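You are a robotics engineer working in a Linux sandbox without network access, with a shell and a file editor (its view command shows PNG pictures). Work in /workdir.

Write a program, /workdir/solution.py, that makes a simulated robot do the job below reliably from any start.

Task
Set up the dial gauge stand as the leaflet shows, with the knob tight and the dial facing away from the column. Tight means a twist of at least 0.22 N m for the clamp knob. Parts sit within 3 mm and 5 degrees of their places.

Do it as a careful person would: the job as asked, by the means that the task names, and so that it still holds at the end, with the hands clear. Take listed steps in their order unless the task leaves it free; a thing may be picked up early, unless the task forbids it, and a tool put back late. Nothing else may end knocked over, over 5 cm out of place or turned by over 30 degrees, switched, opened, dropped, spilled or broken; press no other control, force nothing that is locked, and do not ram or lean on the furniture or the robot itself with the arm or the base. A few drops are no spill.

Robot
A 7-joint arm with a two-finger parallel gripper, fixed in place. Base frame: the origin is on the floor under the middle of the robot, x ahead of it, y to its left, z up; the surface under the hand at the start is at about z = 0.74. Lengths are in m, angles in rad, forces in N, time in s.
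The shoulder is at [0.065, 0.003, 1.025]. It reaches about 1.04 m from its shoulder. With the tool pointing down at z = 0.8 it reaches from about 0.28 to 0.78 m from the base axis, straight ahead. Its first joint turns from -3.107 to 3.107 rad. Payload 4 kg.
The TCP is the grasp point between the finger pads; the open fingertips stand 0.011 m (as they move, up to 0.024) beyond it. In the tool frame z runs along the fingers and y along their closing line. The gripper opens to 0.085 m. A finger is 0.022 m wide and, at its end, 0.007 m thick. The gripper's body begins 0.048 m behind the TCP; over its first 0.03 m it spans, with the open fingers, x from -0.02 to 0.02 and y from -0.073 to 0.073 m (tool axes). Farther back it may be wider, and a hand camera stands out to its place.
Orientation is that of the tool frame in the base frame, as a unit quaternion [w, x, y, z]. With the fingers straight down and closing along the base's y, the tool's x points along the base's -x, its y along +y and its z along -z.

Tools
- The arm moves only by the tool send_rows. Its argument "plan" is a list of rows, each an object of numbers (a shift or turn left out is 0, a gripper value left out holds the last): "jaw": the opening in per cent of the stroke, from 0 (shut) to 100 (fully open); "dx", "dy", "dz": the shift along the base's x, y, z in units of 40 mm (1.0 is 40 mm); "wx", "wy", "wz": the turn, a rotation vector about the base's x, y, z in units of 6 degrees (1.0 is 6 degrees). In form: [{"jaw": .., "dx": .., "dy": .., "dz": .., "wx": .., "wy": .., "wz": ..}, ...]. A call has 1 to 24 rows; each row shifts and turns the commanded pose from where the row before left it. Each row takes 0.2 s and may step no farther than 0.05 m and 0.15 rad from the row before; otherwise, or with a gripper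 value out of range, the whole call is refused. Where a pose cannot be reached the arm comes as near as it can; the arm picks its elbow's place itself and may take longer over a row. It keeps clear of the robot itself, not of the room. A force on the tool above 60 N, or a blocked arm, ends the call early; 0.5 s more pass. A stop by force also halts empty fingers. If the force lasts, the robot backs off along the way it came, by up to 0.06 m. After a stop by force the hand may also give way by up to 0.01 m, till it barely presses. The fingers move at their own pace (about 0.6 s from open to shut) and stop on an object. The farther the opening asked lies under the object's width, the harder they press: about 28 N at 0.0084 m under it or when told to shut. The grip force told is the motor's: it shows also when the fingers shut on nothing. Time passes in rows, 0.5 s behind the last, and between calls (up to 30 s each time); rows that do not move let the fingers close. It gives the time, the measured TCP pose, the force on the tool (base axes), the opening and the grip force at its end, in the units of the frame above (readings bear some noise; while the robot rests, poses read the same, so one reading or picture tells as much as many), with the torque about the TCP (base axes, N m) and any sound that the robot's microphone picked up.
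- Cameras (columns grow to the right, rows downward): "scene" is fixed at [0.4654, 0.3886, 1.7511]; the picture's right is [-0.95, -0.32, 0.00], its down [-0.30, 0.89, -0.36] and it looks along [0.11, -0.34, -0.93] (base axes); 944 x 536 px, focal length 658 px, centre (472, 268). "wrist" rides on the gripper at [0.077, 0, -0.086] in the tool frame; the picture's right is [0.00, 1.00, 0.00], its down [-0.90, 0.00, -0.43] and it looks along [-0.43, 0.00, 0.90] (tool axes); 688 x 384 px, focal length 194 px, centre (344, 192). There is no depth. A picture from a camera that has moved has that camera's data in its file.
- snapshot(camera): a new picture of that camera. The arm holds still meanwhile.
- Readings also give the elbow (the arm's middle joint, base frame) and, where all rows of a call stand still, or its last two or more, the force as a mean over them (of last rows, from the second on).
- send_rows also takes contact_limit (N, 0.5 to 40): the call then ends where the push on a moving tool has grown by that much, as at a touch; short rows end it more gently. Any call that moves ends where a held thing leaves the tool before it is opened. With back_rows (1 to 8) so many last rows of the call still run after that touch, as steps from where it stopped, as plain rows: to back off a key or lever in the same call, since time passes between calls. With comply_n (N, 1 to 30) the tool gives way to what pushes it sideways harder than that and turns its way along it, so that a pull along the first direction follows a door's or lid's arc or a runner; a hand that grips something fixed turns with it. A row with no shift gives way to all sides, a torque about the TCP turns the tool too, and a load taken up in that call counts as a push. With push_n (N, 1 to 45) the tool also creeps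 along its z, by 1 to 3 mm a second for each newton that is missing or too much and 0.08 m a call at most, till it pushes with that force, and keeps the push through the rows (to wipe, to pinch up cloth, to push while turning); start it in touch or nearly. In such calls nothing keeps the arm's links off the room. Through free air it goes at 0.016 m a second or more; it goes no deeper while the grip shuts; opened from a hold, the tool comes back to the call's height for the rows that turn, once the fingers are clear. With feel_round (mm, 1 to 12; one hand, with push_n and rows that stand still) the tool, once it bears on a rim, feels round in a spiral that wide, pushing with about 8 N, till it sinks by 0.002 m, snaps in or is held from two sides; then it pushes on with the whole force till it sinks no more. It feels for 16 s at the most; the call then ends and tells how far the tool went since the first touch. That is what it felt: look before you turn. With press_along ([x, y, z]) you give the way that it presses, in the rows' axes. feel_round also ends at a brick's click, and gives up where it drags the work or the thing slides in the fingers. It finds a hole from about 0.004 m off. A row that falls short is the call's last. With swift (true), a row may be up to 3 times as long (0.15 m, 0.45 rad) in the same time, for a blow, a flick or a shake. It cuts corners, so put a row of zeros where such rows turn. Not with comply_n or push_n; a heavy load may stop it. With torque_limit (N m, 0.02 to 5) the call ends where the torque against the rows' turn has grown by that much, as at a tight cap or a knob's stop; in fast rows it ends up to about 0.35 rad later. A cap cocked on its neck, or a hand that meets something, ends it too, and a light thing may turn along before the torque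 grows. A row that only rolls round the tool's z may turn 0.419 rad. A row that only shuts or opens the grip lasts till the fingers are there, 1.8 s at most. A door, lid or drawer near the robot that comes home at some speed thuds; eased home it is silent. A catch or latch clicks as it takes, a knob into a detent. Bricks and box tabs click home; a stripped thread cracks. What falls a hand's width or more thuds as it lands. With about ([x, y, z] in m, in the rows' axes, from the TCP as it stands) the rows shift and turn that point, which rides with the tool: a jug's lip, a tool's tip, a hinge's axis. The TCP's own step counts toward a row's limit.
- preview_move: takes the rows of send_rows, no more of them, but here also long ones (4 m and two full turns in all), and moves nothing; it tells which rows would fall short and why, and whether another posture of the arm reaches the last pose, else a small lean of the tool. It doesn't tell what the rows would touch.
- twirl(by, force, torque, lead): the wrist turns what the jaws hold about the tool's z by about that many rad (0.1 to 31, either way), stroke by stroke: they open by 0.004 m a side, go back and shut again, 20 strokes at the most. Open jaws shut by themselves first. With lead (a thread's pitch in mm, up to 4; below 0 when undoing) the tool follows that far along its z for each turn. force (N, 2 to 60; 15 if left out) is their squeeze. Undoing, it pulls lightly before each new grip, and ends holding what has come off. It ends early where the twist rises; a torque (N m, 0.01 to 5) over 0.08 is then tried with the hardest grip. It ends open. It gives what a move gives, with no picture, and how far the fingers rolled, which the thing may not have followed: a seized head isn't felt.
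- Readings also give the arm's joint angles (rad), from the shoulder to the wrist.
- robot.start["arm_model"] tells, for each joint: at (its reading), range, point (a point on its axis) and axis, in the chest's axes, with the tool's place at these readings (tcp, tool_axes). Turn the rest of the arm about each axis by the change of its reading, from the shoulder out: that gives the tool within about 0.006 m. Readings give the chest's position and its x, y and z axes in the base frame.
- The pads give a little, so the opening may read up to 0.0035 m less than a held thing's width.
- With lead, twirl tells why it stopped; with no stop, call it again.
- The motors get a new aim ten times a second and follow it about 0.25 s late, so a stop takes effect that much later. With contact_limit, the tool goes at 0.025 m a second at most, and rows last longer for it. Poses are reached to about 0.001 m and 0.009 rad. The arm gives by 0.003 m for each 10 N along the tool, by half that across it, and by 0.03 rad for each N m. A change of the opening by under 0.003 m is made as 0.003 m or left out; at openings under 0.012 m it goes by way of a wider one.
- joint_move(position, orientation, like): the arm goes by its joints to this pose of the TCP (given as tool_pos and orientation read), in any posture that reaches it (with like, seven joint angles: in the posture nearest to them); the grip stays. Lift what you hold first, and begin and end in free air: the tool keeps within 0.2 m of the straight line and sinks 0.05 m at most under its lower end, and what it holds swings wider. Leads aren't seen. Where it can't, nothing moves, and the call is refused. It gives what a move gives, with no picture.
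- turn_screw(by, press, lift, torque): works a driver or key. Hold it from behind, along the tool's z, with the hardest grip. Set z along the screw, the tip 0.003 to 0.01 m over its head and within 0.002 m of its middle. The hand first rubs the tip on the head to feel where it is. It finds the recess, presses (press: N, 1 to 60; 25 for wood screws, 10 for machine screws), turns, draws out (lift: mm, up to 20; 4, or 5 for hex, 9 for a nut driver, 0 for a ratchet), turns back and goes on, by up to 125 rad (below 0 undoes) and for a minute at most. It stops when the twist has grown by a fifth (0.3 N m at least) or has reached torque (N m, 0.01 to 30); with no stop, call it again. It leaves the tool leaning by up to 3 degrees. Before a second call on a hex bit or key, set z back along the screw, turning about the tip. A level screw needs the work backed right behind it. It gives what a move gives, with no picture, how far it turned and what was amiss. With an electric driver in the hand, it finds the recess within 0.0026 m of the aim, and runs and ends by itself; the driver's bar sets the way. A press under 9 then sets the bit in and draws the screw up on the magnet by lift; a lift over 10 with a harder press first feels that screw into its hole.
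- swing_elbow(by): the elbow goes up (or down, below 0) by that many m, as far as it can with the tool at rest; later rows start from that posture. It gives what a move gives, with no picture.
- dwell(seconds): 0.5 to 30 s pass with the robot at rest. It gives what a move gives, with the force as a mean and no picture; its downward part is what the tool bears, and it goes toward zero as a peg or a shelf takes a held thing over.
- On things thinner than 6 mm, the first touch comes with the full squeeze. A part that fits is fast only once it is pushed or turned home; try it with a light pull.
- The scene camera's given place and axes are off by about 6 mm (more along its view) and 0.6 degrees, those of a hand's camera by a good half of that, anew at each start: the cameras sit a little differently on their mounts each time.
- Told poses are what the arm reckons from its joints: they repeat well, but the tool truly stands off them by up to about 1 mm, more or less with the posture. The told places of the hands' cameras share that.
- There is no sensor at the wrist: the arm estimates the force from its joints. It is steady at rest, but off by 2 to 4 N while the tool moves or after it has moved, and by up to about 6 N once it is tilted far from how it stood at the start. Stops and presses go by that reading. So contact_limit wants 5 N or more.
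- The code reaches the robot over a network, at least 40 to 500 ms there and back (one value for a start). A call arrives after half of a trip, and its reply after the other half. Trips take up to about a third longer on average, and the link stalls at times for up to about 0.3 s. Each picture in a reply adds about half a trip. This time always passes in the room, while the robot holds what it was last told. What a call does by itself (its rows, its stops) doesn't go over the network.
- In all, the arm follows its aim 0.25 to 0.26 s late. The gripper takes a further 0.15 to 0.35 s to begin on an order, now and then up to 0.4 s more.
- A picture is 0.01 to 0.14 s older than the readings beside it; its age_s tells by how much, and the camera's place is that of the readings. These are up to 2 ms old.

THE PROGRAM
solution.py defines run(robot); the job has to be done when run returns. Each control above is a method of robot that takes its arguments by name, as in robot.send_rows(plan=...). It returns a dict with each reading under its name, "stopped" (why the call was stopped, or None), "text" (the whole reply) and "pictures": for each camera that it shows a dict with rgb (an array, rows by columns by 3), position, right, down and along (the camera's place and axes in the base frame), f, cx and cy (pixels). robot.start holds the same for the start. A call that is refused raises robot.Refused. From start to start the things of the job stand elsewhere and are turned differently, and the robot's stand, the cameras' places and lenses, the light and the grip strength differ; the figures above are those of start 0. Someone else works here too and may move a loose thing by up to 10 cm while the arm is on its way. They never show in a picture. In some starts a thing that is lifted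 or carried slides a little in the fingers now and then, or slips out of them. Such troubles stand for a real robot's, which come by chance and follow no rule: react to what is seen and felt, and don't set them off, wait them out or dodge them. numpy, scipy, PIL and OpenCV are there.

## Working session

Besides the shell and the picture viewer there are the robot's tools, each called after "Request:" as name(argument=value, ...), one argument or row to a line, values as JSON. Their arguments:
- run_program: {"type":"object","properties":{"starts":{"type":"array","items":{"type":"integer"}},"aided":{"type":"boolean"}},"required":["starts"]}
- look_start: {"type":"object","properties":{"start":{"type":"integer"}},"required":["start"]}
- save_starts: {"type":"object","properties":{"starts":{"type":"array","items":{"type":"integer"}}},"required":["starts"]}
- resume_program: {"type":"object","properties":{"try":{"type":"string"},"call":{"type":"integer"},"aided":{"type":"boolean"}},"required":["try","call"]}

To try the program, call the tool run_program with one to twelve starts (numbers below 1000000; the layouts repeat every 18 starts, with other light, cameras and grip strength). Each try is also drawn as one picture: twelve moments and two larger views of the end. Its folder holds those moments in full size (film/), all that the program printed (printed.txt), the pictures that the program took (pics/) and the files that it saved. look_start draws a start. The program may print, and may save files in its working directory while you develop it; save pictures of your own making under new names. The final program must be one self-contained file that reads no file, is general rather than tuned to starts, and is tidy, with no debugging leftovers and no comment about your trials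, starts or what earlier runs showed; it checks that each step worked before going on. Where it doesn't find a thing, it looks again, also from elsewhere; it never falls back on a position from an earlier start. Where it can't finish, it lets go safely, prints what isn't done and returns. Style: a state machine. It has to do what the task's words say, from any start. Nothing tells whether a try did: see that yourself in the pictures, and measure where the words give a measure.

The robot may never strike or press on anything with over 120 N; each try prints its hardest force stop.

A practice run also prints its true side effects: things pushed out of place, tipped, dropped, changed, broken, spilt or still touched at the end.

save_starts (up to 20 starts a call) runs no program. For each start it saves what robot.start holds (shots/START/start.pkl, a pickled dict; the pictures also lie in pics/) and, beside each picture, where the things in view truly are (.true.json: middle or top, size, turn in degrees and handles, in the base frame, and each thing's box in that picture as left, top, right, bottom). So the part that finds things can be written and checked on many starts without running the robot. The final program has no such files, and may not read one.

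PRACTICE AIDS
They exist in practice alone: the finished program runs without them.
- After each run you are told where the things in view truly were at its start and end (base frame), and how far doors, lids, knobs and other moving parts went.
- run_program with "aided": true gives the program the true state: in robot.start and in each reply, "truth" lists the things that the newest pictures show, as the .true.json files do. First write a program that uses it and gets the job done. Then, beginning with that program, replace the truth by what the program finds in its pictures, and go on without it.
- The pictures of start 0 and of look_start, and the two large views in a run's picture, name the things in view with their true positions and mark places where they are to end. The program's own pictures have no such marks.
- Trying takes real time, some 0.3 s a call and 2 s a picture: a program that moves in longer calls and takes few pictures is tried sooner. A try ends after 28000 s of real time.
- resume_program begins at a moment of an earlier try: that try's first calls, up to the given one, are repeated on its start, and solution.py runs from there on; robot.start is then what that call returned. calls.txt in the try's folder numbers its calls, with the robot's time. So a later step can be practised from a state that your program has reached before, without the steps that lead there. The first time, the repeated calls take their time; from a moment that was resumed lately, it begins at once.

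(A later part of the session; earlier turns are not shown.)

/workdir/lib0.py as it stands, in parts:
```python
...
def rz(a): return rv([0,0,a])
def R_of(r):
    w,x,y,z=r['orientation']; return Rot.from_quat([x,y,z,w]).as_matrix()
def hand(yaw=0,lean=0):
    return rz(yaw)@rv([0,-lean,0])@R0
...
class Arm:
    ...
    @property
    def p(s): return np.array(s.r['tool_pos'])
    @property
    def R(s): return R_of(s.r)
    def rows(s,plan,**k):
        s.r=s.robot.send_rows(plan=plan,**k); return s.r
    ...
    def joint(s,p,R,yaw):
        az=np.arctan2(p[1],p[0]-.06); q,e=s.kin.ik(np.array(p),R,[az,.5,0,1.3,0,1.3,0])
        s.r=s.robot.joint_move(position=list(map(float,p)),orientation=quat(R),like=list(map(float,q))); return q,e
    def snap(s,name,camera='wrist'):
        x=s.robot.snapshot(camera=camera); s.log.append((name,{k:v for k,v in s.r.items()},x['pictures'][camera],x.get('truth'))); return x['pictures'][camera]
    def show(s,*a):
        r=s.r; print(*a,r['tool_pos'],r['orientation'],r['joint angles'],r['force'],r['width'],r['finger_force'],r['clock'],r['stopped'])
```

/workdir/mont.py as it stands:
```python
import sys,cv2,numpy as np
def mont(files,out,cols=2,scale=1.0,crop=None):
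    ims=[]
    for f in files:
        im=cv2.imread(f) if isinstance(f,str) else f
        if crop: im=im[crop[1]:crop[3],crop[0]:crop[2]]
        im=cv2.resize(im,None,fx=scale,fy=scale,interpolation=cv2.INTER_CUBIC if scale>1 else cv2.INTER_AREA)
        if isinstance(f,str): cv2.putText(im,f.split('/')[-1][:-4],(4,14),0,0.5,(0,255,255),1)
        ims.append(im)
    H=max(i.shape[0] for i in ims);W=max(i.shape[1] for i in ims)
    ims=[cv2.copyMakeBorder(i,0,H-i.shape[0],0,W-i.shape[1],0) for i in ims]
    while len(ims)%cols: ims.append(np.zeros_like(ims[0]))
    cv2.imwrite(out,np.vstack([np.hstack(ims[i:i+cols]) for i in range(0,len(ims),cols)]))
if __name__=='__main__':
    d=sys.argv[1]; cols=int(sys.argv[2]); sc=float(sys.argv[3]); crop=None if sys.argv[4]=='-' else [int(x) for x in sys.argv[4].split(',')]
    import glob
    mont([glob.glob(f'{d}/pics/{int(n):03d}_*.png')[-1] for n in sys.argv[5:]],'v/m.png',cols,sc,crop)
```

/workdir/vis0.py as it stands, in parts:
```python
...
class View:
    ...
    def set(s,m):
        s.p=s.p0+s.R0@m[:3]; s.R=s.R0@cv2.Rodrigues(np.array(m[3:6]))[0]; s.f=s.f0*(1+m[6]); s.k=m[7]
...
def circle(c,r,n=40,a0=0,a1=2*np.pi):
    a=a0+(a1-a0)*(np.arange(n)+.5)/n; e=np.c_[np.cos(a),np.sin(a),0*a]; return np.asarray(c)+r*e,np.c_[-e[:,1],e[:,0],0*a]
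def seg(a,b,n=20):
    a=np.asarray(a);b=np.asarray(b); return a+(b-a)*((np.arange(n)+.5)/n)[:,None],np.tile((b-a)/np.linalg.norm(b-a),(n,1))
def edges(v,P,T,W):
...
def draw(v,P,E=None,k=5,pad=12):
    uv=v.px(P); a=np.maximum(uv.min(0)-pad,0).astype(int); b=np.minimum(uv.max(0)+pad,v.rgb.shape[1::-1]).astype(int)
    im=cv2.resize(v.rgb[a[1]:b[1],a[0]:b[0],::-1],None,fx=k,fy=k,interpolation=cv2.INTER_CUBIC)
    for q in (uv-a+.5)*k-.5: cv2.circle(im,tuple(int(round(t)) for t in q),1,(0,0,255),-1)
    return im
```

View /workdir/v/m.png

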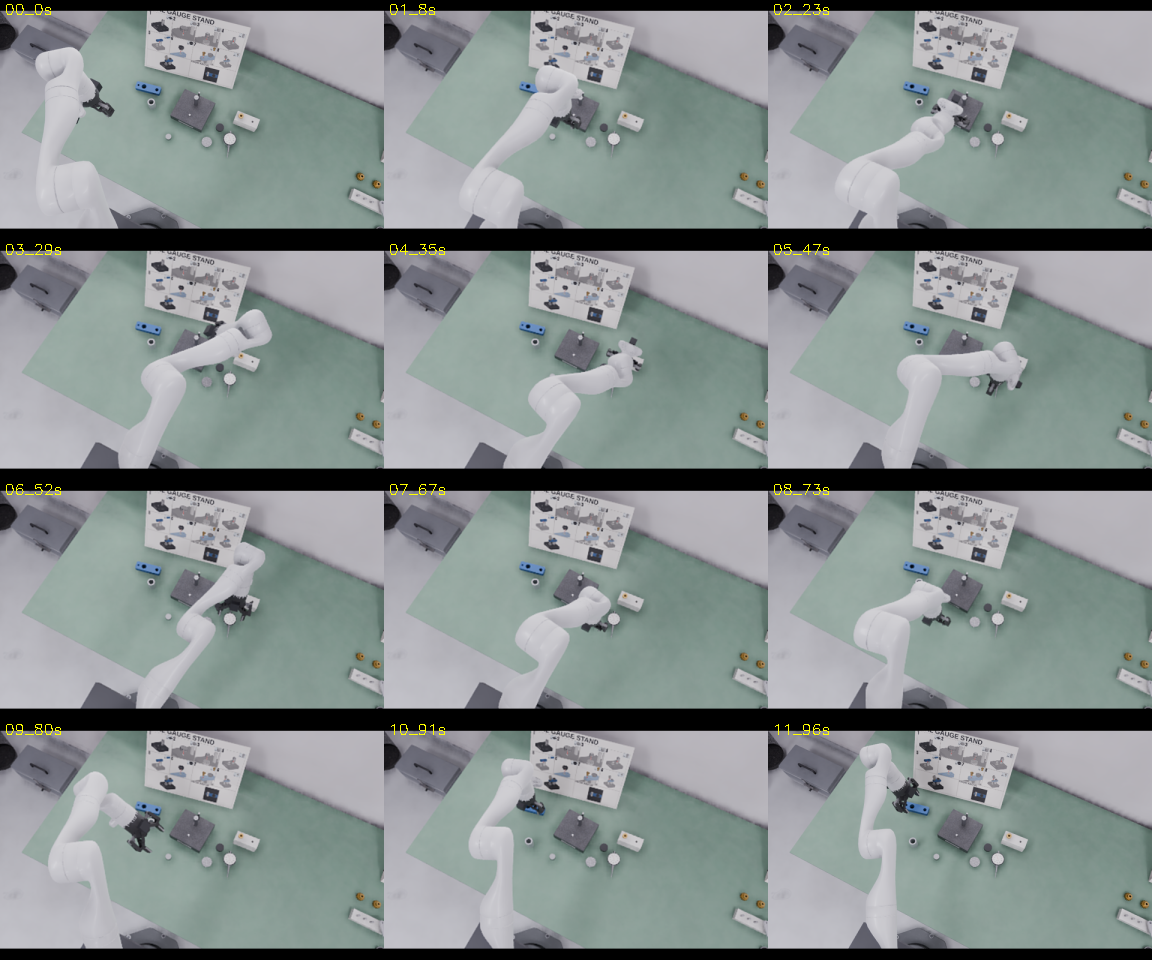

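```bash
cd /workdir; cat > vis1.py <<'E'
from vis0 import *
I3=np.eye(3)
class Solid:
    def __init__(s,round_,c,h,A=I3,tone=None):
        s.round=round_; s.c=np.array(c,float); s.h=np.array(h,float); s.A=A; s.tone=tone
    def hides(s,eye,P,eps=3e-4):
        o=(eye-s.c)@s.A; d=(P-eye)@s.A; d=np.where(np.abs(d)<1e-12,1e-12,d); h=s.h-eps
        a,b=(-h-o)/d,(h-o)/d; lo=np.minimum(a,b).max(-1); hi=np.maximum(a,b).min(-1)
        if s.round:
            A=d[...,0]**2+d[...,1]**2; B=d[...,0]*o[0]+d[...,1]*o[1]; D=B*B-A*(o[0]**2+o[1]**2-h[0]**2); q=np.sqrt(np.maximum(D,0))
            lo=np.maximum(lo,(-B-q)/A); hi=np.minimum(hi,(-B+q)/A)
        return (lo<hi)&(lo<1)&(hi>0)
    def curves(s,eye,n):
        r,_,hz=s.h; C=[]
        if s.round:
            C=[circle([0,0,z],r,n[0]) for z in(-hz,hz)]
            o=(eye-s.c)@s.A; a=np.arctan2(o[1],o[0]); b=np.arccos(min(1,r/max(np.hypot(o[0],o[1]),1e-9)))
            for t in (a-b,a+b): C.append(seg([r*np.cos(t),r*np.sin(t),-hz],[r*np.cos(t),r*np.sin(t),hz],n[1]))
        else:
            for k in range(3):
                for u in(-1,1):
                    for w in(-1,1): C.append(seg(np.roll([-1,u,w],k)*s.h,np.roll([1,u,w],k)*s.h,n[k]))
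        return np.vstack([c[0] for c in C])@s.A.T+s.c,np.vstack([c[1] for c in C])@s.A.T
def cyl(r,z0,z1,x=0,y=0): return Solid(True,[x,y,(z0+z1)/2],[r,r,(z1-z0)/2])
def box(x0,x1,y0,y1,z0,z1): return Solid(False,[(x0+x1)/2,(y0+y1)/2,(z0+z1)/2],[(x1-x0)/2,(y1-y0)/2,(z1-z0)/2])
def fitshape(views,make,x0,sig,Ws=(5,3,2,1.5,1.5),step=.002,maskrow=True):
    """make(x)->(solids,extra curves,pos,R); x[:8] is the mount"""
    x=np.array(x0,float); prior=x.copy(); sig=np.array(sig,float); free=np.where(sig>0)[0]
    S0=make(x)[0]; N=[([max(10,int(2*np.pi*s.h[0]/step)),max(2,int(2*s.h[2]/step))] if s.round else [max(2,int(2*h/step)) for h in s.h]) for s in S0]
    def pts(x,v,vis=False):
        v.set(x[:8]); S,X,p,R=make(x); eye=(v.p-p)@R
        C=[s.curves(eye,n) for s,n in zip(S,N)]+X; P=np.vstack([c[0] for c in C]);T=np.vstack([c[1] for c in C])
        if vis: return ~np.any([s.hides(eye,P) for s in S],0)
        return P@R.T+p,T@R.T
    for W in Ws:
        M=[pts(x,v,True) for v in views]
        for m,v in zip(M,views):
            uv=v.px(pts(x,v)[0]); m&=(uv[:,1]<305)&~((uv[:,1]>218)&(np.abs(uv[:,0]-344)>58))
        E=[edges(v,*[a[m] for a in pts(x,v)],W) if m.sum() else (np.zeros((0,2)),np.zeros((0,2)),np.zeros(0)) for v,m in zip(views,M)]
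        def res(x): return np.concatenate([((v.px(pts(x,v)[0][m])-e[0])*e[1]).sum(1) for v,e,m in zip(views,E,M)])
        w0=np.concatenate([e[2] for e in E])
        r=res(x); J=np.array([(res(x+np.eye(len(x))[j]*1e-6)-r)/1e-6 for j in free]).T; d=np.zeros(len(free))
        for it in range(8):
            rr=r+J@d; w=w0/(1+(rr/(.25*W))**2)**2/.3**2
            H=J.T@(J*w[:,None])+np.diag(sig[free]**-2.); d=-np.linalg.solve(H,J.T@(w*r)+(x-prior)[free]/sig[free]**2)
        x[free]+=d
    rr=res(x); sd=np.zeros(len(x)); sd[free]=np.sqrt(np.diag(np.linalg.inv(H)))
    return x,sd,np.median(np.abs(rr[w0>0])),[pts(x,v)[0][m] for v,m in zip(views,M)]
E
cat > geo3.py <<'E'
from vis1 import *
from mont import mont
np.set_printoptions(precision=4,suppress=True,linewidth=160)
L=pickle.load(open('runs/006_start1/log.pkl','rb'))
V=[View(l[2]) for l in L]
names='mx my mz rx ry rz f k X Y Z yaw hx hy H sx sz sr cx cz cr px pz pr tz tr'.split()
def make(x):
    X,Y,Z,yaw,hx,hy,H,sx,sz,sr,cx,cz,cr,px,pz,pr,tz,tr=x[8:]
    return [box(-hx,hx,-hy,hy,-H,0),cyl(sr,0,sz,sx),cyl(cr,0,cz,cx),cyl(pr,0,pz,px),cyl(tr,cz,tz,cx)],[],np.array([X,Y,Z]),rz(yaw)
x0=np.r_[np.zeros(8),.6855,.04,.775,0,.07,.075,.035,-.032,.008,.005,.028,.073,.01,.054,.068,.004,.086,.004]
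sig=np.zeros(len(x0)); sig[:6]=[.004]*3+[.01]*3; sig[8:12]=.01
x,sd,m,P=fitshape(V[:8],make,x0,sig,(8,8,6,5,4,3,2,1.5,1.5),.003)
print(x[:12],m)
sig[12:]=.002
x,sd,m,P=fitshape(V[:8],make,x,sig,(3,2,1.5,1.5),.002)
for a in zip(names,x,sd): print('%s %.5f %.5f'%a,end=' | ')
print(m); np.save('x1.npy',x)
mont([draw(V[i],P[i],k=3) for i in (3,4,5,7)],'v/m.png',2)
for i,v in enumerate(V):
    s=np.zeros(len(x)); s[8:12]=[.01,.01,0,.1]
    try: y,sd,m,_=fitshape([v],make,x,s,(8,6,4,3,2,1.5),.003); print(i,L[i][0],L[i][1]['force'],(y-x)[8:12]*1000,round(m,2))
    except Exception as e: print(i,e)
E
python3 geo3.py
```

```text
[ 0.0013 -0.0009  0.0015 -0.0004 -0.0047 -0.007   0.      0.      0.6852  0.0401  0.7788  0.006 ] 0.35916962003468217
mx 0.00136 0.00006 | my -0.00096 0.00006 | mz 0.00160 0.00009 | rx -0.00106 0.00027 | ry -0.00532 0.00031 | rz -0.00661 0.00025 | f 0.00000 0.00000 | k 0.00000 0.00000 | X 0.68472 0.00002 | Y 0.04007 0.00001 | Z 0.77919 0.00004 | yaw 0.00593 0.00036 | hx 0.06941 0.00003 | hy 0.07495 0.00004 | H 0.03647 0.00007 | sx -0.03161 0.00005 | sz 0.00742 0.00012 | sr 0.00494 0.00003 | cx 0.02854 0.00003 | cz 0.07234 0.00007 | cr 0.00999 0.00002 | px 0.05457 0.00004 | pz 0.06716 0.00011 | pr 0.00392 0.00002 | tz 0.08594 0.00013 | tr 0.00400 0.00003 | 0.27499930734104344
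0 home [0.8, -0.1, 1.2] [0.0461 0.0628 0.     2.0414] 0.21
1 base [1.1, 0.8, 1.9] [ 0.08    0.0051  0.     -0.9318] 0.33
2 base [-0.2, 0.2, 1.5] [-0.1058  0.0613  0.     -0.0478] 0.24
3 base [1.2, -1.2, -0.1] [ 0.1214 -0.0272  0.     -0.0199] 0.2
4 base [2.3, 1.7, 3.5] [-0.0885 -0.3026  0.      0.1303] 0.26
5 base [-2.0, 0.1, 2.3] [0.1736 0.3168 0.     2.2728] 0.21
6 base [0.7, -0.5, 0.0] [-0.0183 -0.0225  0.     -0.3726] 0.24
7 base [0.8, 1.6, 2.0] [-0.2317 -0.0413  0.      1.5161] 0.26
8 flanged bush [-0.1, -0.2, 0.0] [-0.5389 -0.4186  0.     -2.7822] 0.13
9 flanged bush [-0.8, -0.7, 1.3] [-1.137   0.846   0.     -3.7878] 0.17
10 flanged bush [-1.7, 0.1, 3.3] [-2.3494 -1.0867  0.      5.0119] 0.24
11 dial gauge [-1.5, 0.1, 2.9] [-2.7646  0.3596  0.      9.138 ] 0.09
12 dial gauge [0.5, -0.1, 2.0] [0. 0. 0. 0.] nan
13 dial gauge [0.2, -1.0, 1.3] [ 0.0467  1.4925  0.     -1.5165] 0.14
14 dial gauge [1.8, -1.0, 0.3] [-0.0934  1.7062  0.     -3.8279] 0.09
15 clamp knob [0.4, 0.3, 1.9] [-0.4606  0.884   0.     -0.0176] 0.18
16 clamp knob [-0.3, 0.2, 3.7] [-1.3531  1.1263  0.      6.1286] 0.13
17 grooved anvil [0.1, 0.2, 3.5] [1.4439 2.21   0.     2.1806] 0.32
18 grooved anvil [0.9, 0.7, 2.2] [  2.0242  -1.4611   0.     -37.5443] 0.22
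19 grooved anvil [0.8, 0.0, 1.3] [-1.3727  1.129   0.     10.7095] 0.55
20 setting cylinder [-1.1, -1.0, 0.7] [  0.439    4.5717   0.     -14.0976] 0.41
21 setting cylinder [0.9, 0.1, 0.9] [ -2.2984   2.6082   0.     -58.0206] 0.19
22 setting cylinder [0.1, -1.9, -0.4] [ -1.8659   2.65     0.     -48.7349] 0.21
23 height sleeve [0.3, -1.0, 0.8] [ -3.1823   2.0416   0.     -52.8859] 0.29
24 height sleeve [1.1, -0.3, 2.0] [ -1.771    1.3809   0.     -45.8513] 0.11
25 height sleeve [0.4, 0.6, 1.6] [ -1.2832   1.6109   0.     -49.6628] 0.14
26 gauge bracket [0.2, 0.4, 0.0] [ -1.0169   0.7403   0.     -50.4966] 0.12
27 gauge bracket [0.3, 0.3, 0.6] [0. 0. 0. 0.] nan
28 gauge bracket [-0.5, -0.6, 1.7] [ -1.3709  -1.0476   0.     -45.9238] 0.19
numpy/_core/fromnumeric.py:3860: RuntimeWarning: Mean of empty slice.
  return _methods._mean(a, axis=axis, dtype=dtype,
numpy/_core/_methods.py:144: RuntimeWarning: invalid value encountered in scalar divide
  ret = ret.dtype.type(ret / rcount)
```

View /workdir/v/m.png

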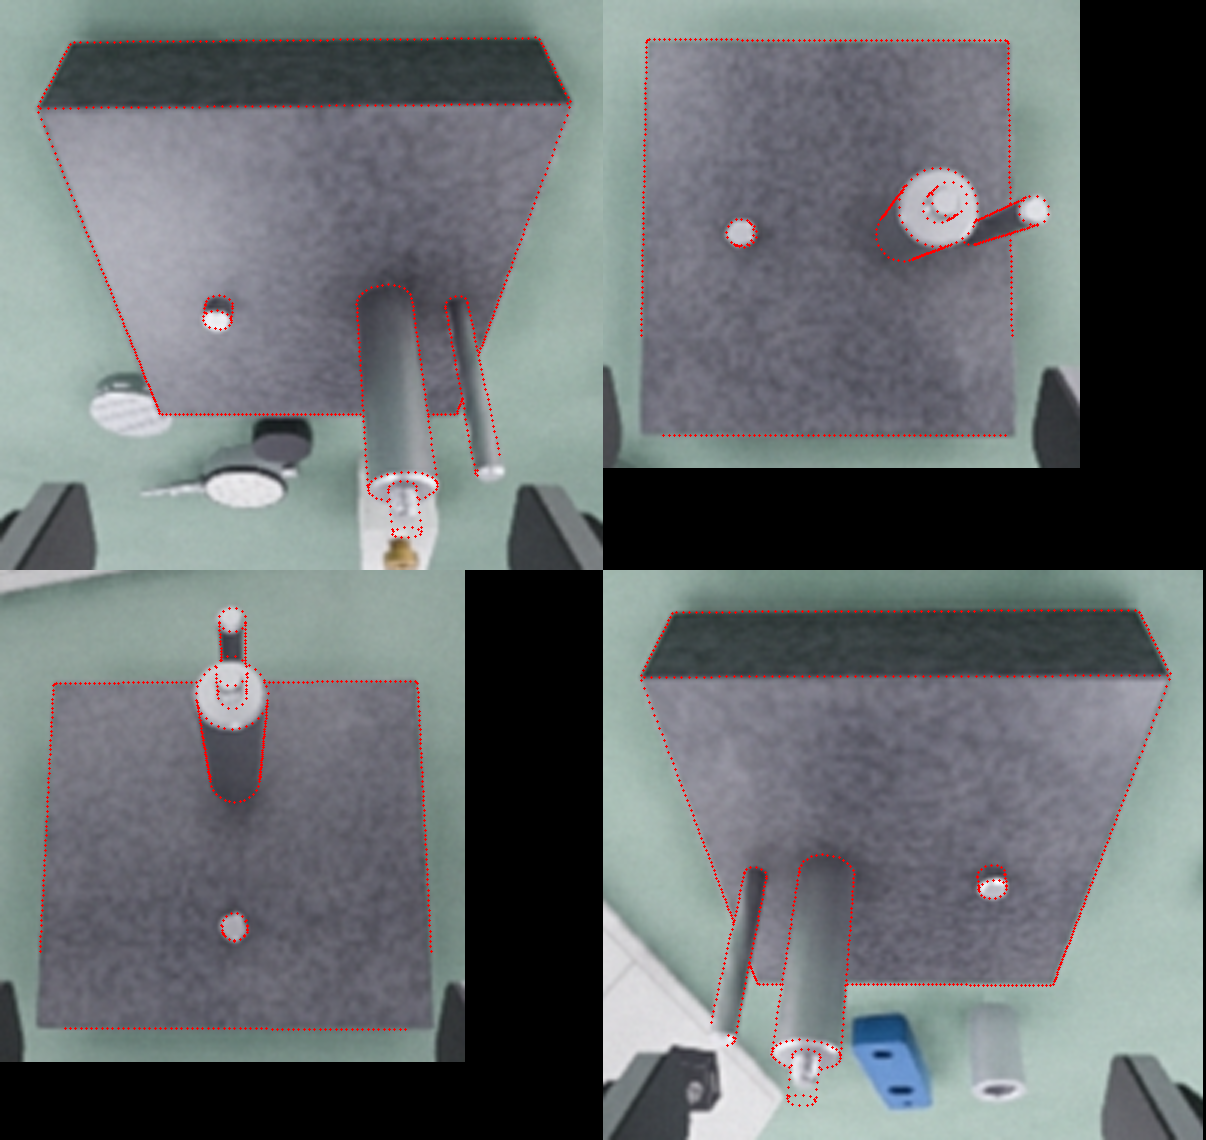

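```bash
cd /workdir; cat > geo4.py <<'E'
from vis1 import *
from mont import mont
import warnings; warnings.simplefilter('ignore')
np.set_printoptions(precision=4,suppress=True,linewidth=160)
L=pickle.load(open('runs/006_start1/log.pkl','rb'))
V=[View(l[2]) for l in L]; m8=np.load('x1.npy')[:8]; ims=[]
def go(name,idx,make,pose,par,show,k=5,psig=.004):
    x0=np.r_[m8,pose,list(par.values())]; sig=np.zeros(len(x0)); sig[8:12]=[psig,psig,.0005,.05]
    mk=lambda x:make(**dict(zip(par,x[12:])))+(x[8:11],rz(x[11]))
    vs=[V[i] for i in idx]
    x,sd,m,P=fitshape(vs,mk,x0,sig,(6,4,3,2),.002); sig[12:]=.0015
    x,sd,m,P=fitshape(vs,mk,x,sig,(3,2,2,1.5,1.5),.0015)
    print(name,x[8:12],' '.join('%s=%.2f'%(n,1000*a) for n,a in zip(par,x[12:])),round(m,2))
    for j in show: ims.append(draw(vs[j],P[j],k=k,pad=6))
go('bush',[8,9,10],lambda r,h,r2,h2,ri:([cyl(r,h2,h),cyl(r2,0,h2)],[circle([0,0,h],ri,20)]),[.741,-.157,.794,0],dict(r=.011,h=.016,r2=.007,h2=.006,ri=.004),[1,2],8)
go('knob',[15,16,17],lambda r,h,r2,h2:([cyl(r,h2,h),cyl(r2,0,h2)],[]),[.670,-.098,.74,0],dict(r=.018,h=.022,r2=.012,h2=.008),[0,1],7)
go('anvil',[17,18,19],lambda r,h:([cyl(r,0,h)],[]),[.588,-.075,.74,0],dict(r=.022,h=.014),[0,2],5)
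go('cyl',[20,21,22],lambda r,h:([cyl(r,0,h)],[]),[.533,.081,.74,0],dict(r=.0125,h=.02),[2],7)
go('sleeve',[23,24,25],lambda r,h,ri:([cyl(r,0,h)],[circle([0,0,h],ri,30)]),[.54,.196,.74,0],dict(r=.016,h=.052,ri=.0105),[1],5)
mont(ims,'v/m.png',4)
ims=[]
Ax=np.array([[0,0,1],[1,0,0],[0,1,0.]])
def dial(r,h,rb,hb,zs,rs,ls,rp,lp,rc,lc,rf):
    rod=lambda r,a,b:Solid(True,[(a+b)/2,0,zs],[r,r,(b-a)/2],Ax)
    return [cyl(r,hb,h),cyl(rb,0,hb),rod(rs,.02,ls),rod(rp,ls,lp),rod(rc,-lc,-.02)],[circle([0,0,h],rf,60)]
a=np.radians(-72-90); u=np.array([np.cos(a),np.sin(a)])
go('dial',[11,12,13,14],dial,[.622-.0225*u[0],-.164-.0225*u[1],.74,a],dict(r=.028,h=.02,rb=.027,hb=.014,zs=.01,rs=.004,ls=.056,rp=.002,lp=.081,rc=.004,lc=.036,rf=.0255),[0,1,2,3],4)
def brk(a,b,w,h,r0,x1,r1,x2,r2): return [box(-a,b,-w,w,0,h)],[circle([0,0,h],r0,30),circle([x1,0,h],r1,16),circle([-x2,0,h],r2,20)]
a=np.radians(102); u=np.array([np.cos(a),np.sin(a)])
go('brk',[26,27,28],brk,[.691+.018*u[0],.269+.018*u[1],.74,a],dict(a=.075,b=.039,w=.018,h=.022,r0=.0105,x1=.026,r1=.0045,x2=.06,r2=.007),[0,1],3)
mont(ims,'v/m2.png',3)
E
python3 geo4.py
```

```text
bush [ 0.741  -0.1566  0.7928  0.    ] r=10.86 h=16.26 r2=6.93 h2=8.40 ri=3.88 0.23
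knob [ 0.6699 -0.0972  0.7409  0.    ] r=17.26 h=20.93 r2=11.50 h2=8.65 0.31
anvil [ 0.5878 -0.0747  0.7406 -0.    ] r=22.22 h=12.45 0.34
cyl [0.5328 0.0809 0.7403 0.    ] r=12.40 h=19.29 0.28
sleeve [0.5401 0.1957 0.7407 0.    ] r=15.93 h=51.23 ri=10.38 0.17
dial [ 0.6426 -0.1568  0.7419 -2.8336] r=27.44 h=17.82 rb=27.43 hb=13.42 zs=7.34 rs=3.64 ls=55.44 rp=1.28 lp=80.13 rc=4.00 lc=37.02 rf=25.44 0.34
brk [0.6871 0.2875 0.7401 1.7767] a=76.26 b=37.48 w=18.10 h=21.24 r0=10.25 x1=26.08 r1=4.16 x2=60.55 r2=7.04 0.24
```

View /workdir/v/m.png

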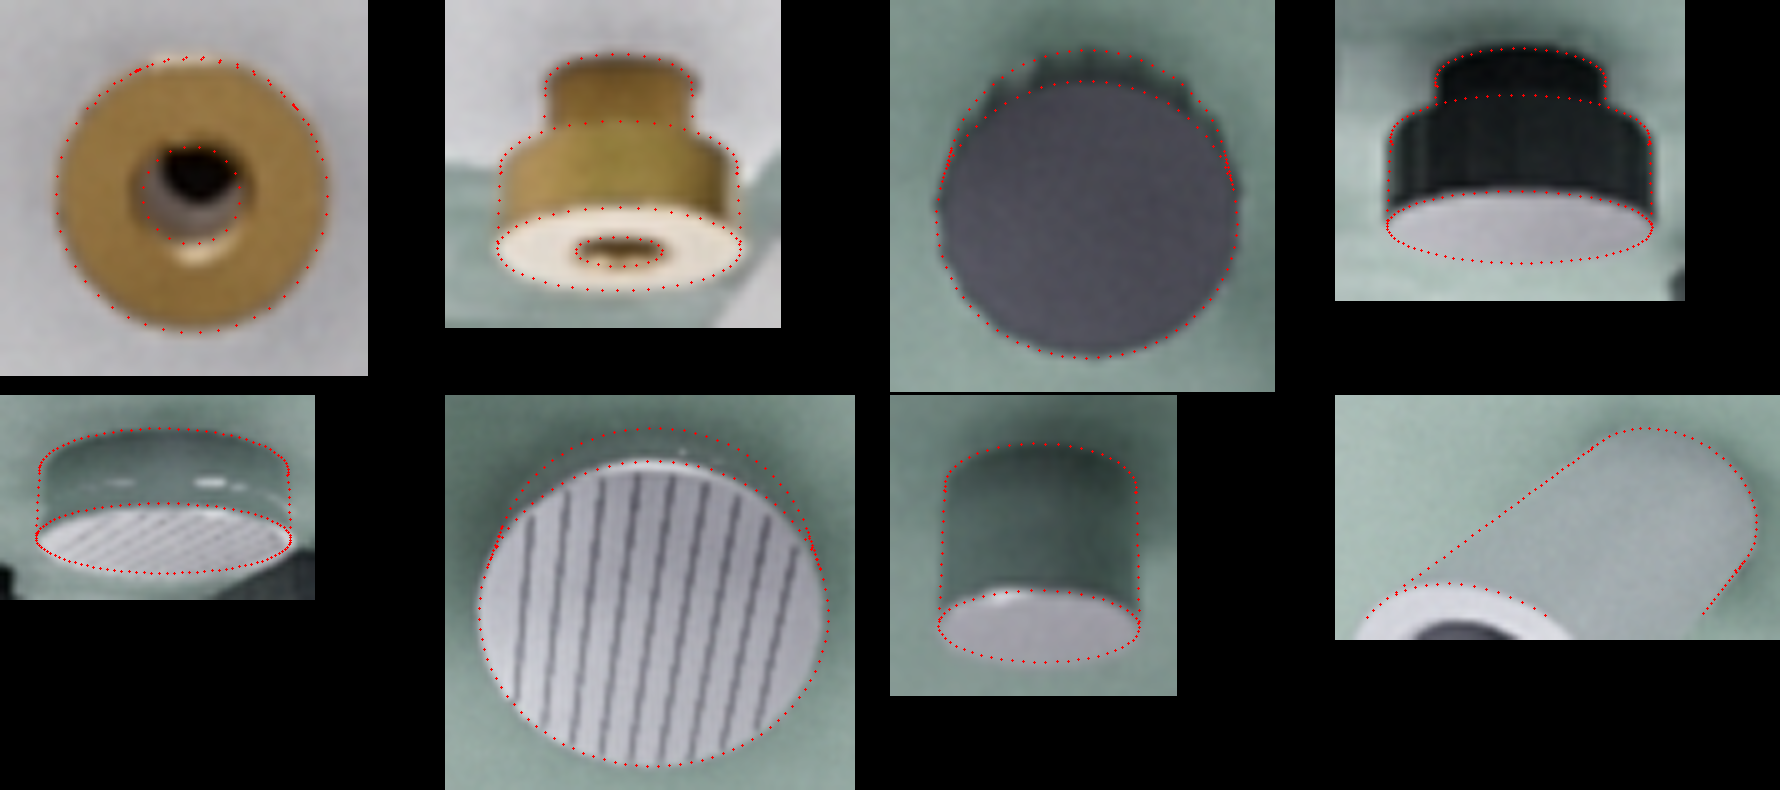

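View /workdir/v/m2.png

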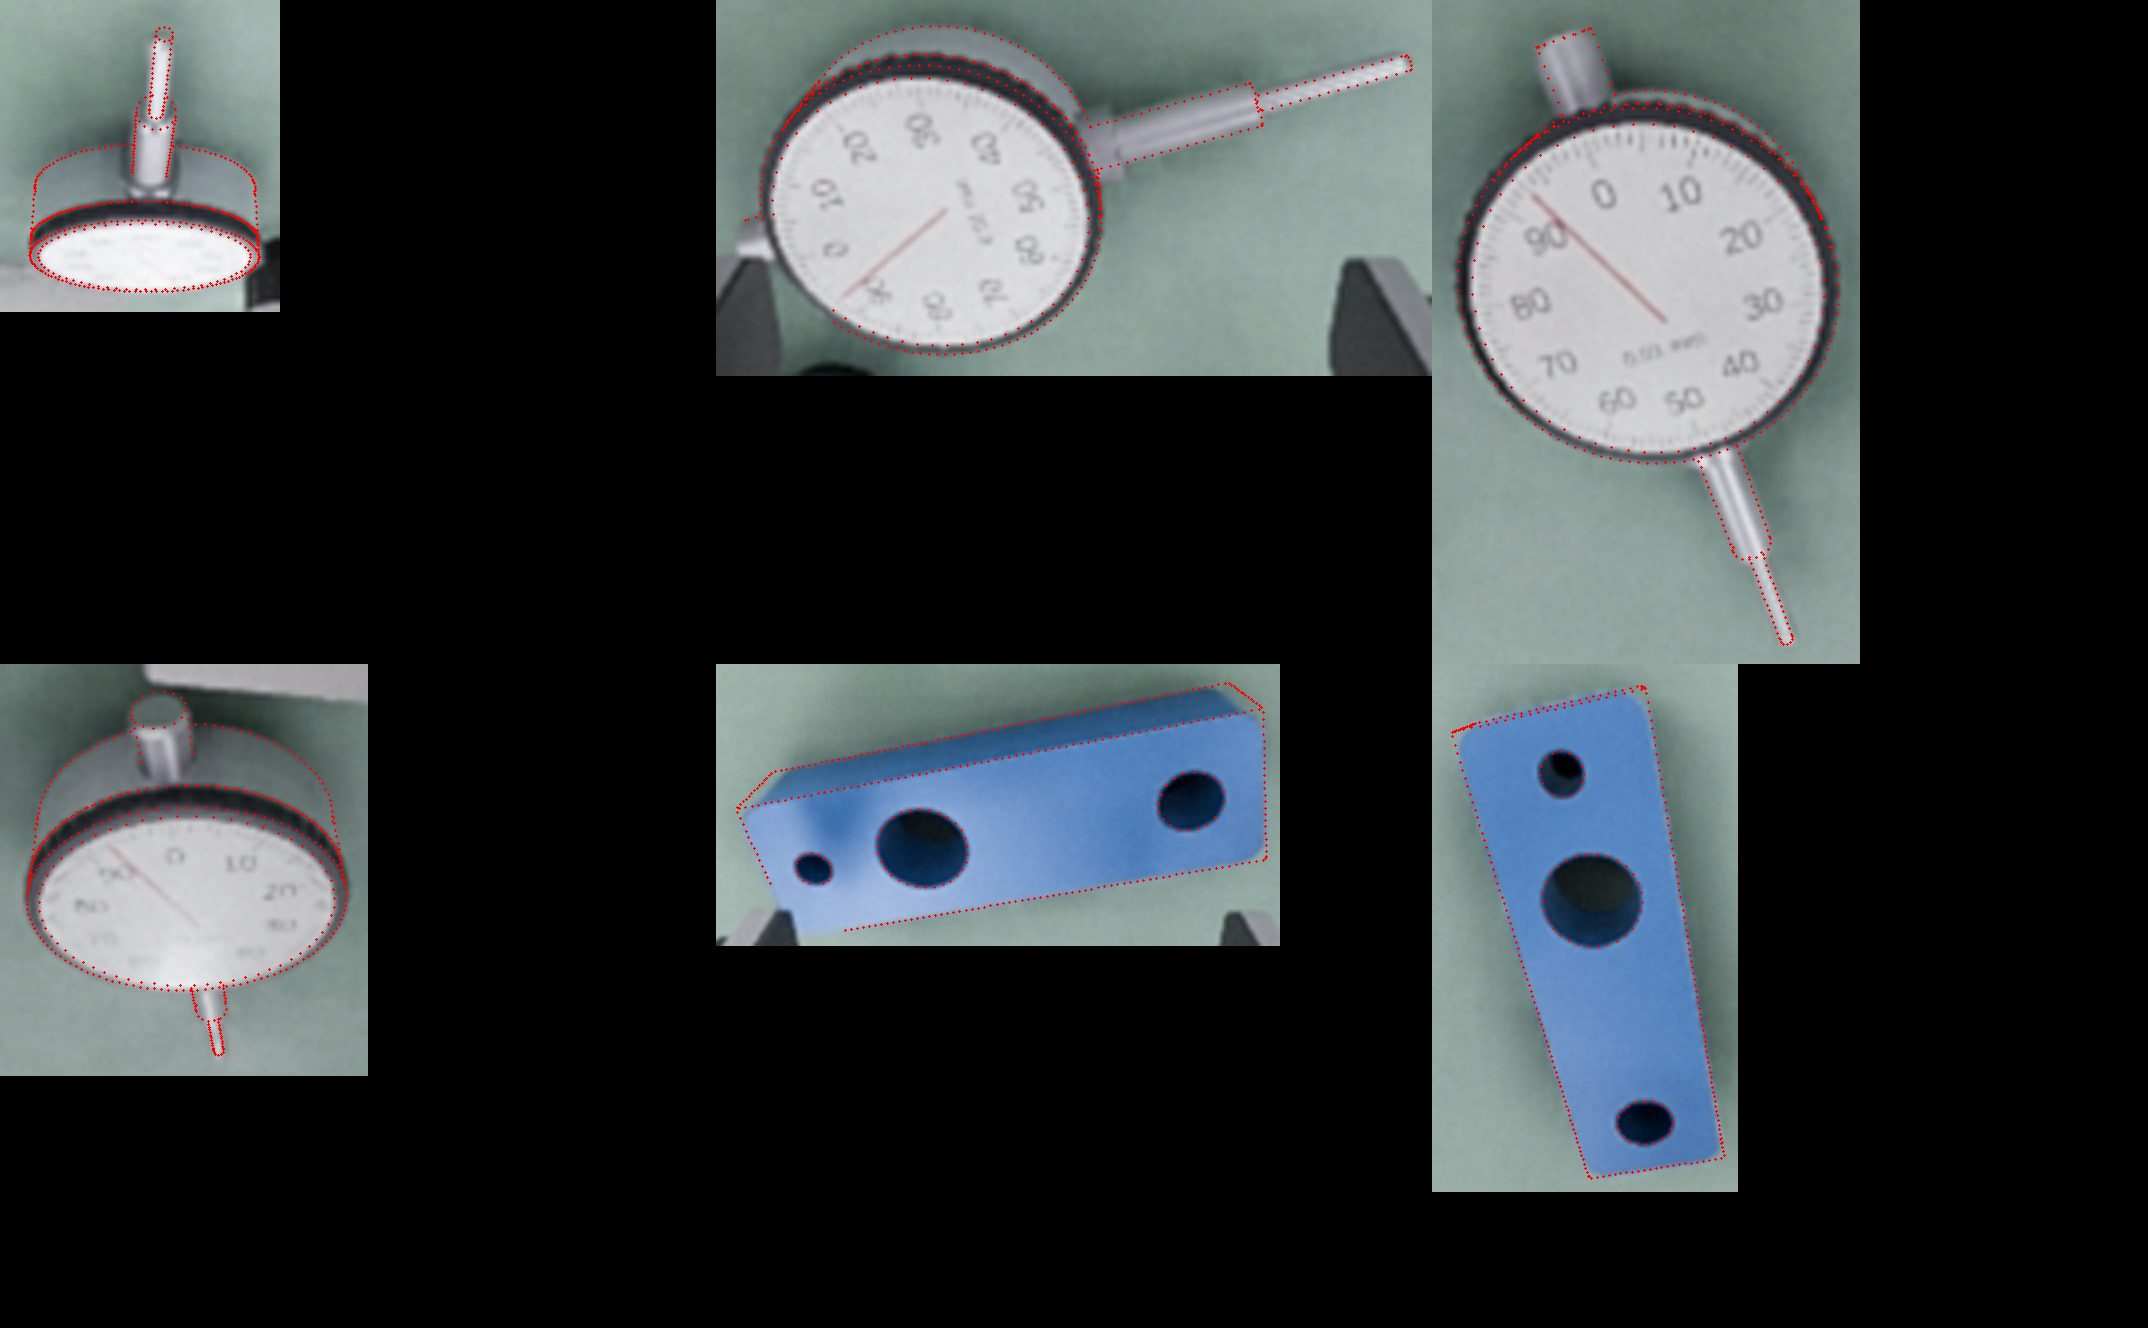

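```bash
cd /workdir; cat > exp.py <<'E'
def run(robot):
    a=Arm(robot); f=open('out.txt','w')
    def P(*x): print(*x,file=f)
    a.joint([.55,.09,1.0],hand(0),0)
    for y in (.09,-.15,.33):
        a.go([.58,y,1.0],hand(0,.3)); a.snap('survey')
    a.go([.60,.09,1.0],hand(0,0))
    for j in (100,80,66,52,42,30,0):
        a.rows([{'jaw':j}]); P(j,a.r['width'],a.r['finger_force']); a.snap(f'jaw{j}')
    a.rows([{'jaw':52}])
    a.go([.66,.19,1.20],hand(0,.8))
    a.go([.72,.22,1.35],hand(0,1.57)); a.show('h'); a.snap('top','scene')
    a.go([.72,.22,1.35],hand(0,1.57)@rz(1.57)); a.show('h'); a.snap('side','scene')
    pickle.dump(a.log,open('log.pkl','wb'))
E
cat lib0.py exp.py > solution.py
```

```text
(no output)
```

Request:
run_program(
  starts=[0],
  aided=true,
)

```text
start 0: the program ran to its end; ended at 44 s after 28 calls; force stops 0; side effects: none; picture: runs/007_start0/film.png
truly, at the start (base frame, m): grooved anvil middle [0.456, 0.227, 0.747], turned -89.0 degrees; setting cylinder middle [0.659, 0.384, 0.75], turned 163.0 degrees; height sleeve middle [0.599, -0.047, 0.766], turned -42.0 degrees; gauge bracket middle [0.666, 0.253, 0.751], turned 171.0 degrees; flanged bush middle [0.663, -0.118, 0.796], turned -59.0 degrees; dial gauge middle [0.793, -0.063, 0.75], turned 180.0 degrees; clamp knob middle [0.503, -0.031, 0.751], turned 143.0 degrees; gauge rest middle [0.679, -0.144, 0.767], turned -59.0 degrees; granite stand base middle [0.685, 0.09, 0.8], turned -90.0 degrees
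truly, at the end (base frame, m): grooved anvil middle [0.456, 0.227, 0.747], turned -89.0 degrees; setting cylinder middle [0.659, 0.384, 0.75], turned 163.0 degrees; gauge bracket middle [0.666, 0.253, 0.751], turned 171.0 degrees; flanged bush middle [0.663, -0.118, 0.796], turned -59.0 degrees
h [0.7199, 0.2202, 1.3504] [-0.001, 0.708, 0.001, 0.706] [0.929, 0.272, 0.492, 1.576, 1.93, 0.476, -2.115] [-2.6, -2.2, 0.3] 0.0448 0.0 39.1 None
h [0.7198, 0.2193, 1.3512] [0.498, -0.501, 0.502, -0.499] [-0.253, 0.801, -1.651, 1.532, 2.347, 1.351, -3.054] [-2.3, -0.4, 1.6] 0.0448 0.1 43.9 None
```

```bash
cd /workdir; cat runs/007_start0/out.txt | cut -c1-170; cat > geo5.py <<'E'
from vis1 import *
from lib0 import R_of
from mont import mont
L=pickle.load(open('runs/007_start0/log.pkl','rb'))
print([t for t in L[0][3] if 'leaf' in t['name']])
ims=[]
for l,ax in ((L[-2],1),(L[-1],0)):
    v=View(l[2]); R=R_of(l[1]); p=np.array(l[1]['tool_pos'])
    z,u=np.meshgrid(np.arange(-.36,.04,.0004),np.arange(-.13,.13,.0004))
    P=p+z[...,None]*R[:,2]+u[...,None]*R[:,ax]
    im=np.clip(v.at(v.px(P),v.rgb.astype(np.float32)),0,255).astype(np.uint8)[:,:,::-1].copy()
    for k in range(-36,4,2): x=int((k/100+.36)/.0004); cv2.line(im,(x,0),(x,649),(0,200,255),1) if k%4==0 else 0; cv2.putText(im,str(k),(x,12),0,.35,(0,0,255),1)
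    for k in range(-12,13,2): y=int((k/100+.13)/.0004); cv2.line(im,(0,y),(999,y),(0,200,255),1) if k%4==0 else 0; cv2.putText(im,str(k),(0,y),0,.35,(0,0,255),1)
    ims.append(im); print((v.p-p)@R)
mont(ims,'v/m.png',1)
E
python3 geo5.py
```

```text
100 0.0851 0.0
80 0.0679 0.1
66 0.056 0.2
52 0.0441 0.1
42 0.036 0.2
30 0.0252 0.2
0 0.0 21.1
[{'name': 'gauge stand leaflet', 'centre': [0.962, 0.106, 0.873], 'size': [0.42, 0.193, 0.265], 'yaw': -91.0, 'tilt': 0, 'foot_top_z': [0.74, 1.005]}]
[ 0.39997913 -0.16912087 -0.2551551 ]
[-0.16878847 -0.3983654  -0.25713288]
```

View /workdir/v/m.png

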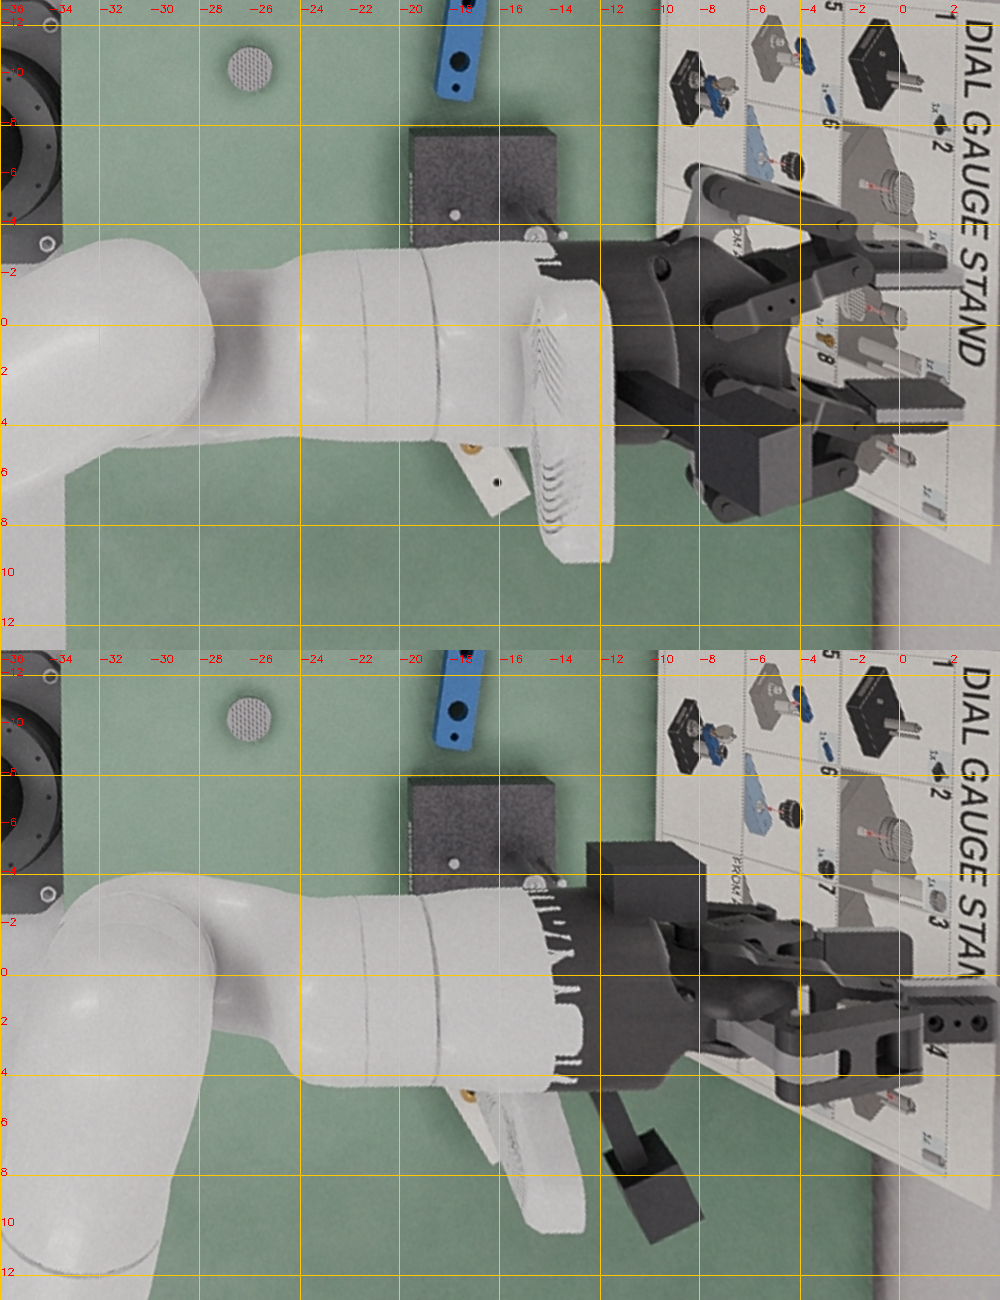

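```bash
cd /workdir; cat > exp.py <<'E'
def run(robot):
    a=Arm(robot)
    first=True
    for r,az in [(.47,.0),(.47,.62),(.70,.42),(.68,.03),(.70,-.36),(.47,-.55)]:
        p=[r*np.cos(az),r*np.sin(az),.97]; R=hand(az,.3)
        if first: a.joint(p,R,0); first=False
        else: a.go(p,R)
        a.snap('survey')
    pickle.dump(a.log,open('log.pkl','wb'))
E
cat lib0.py exp.py > solution.py
```

```text
(no output)
```

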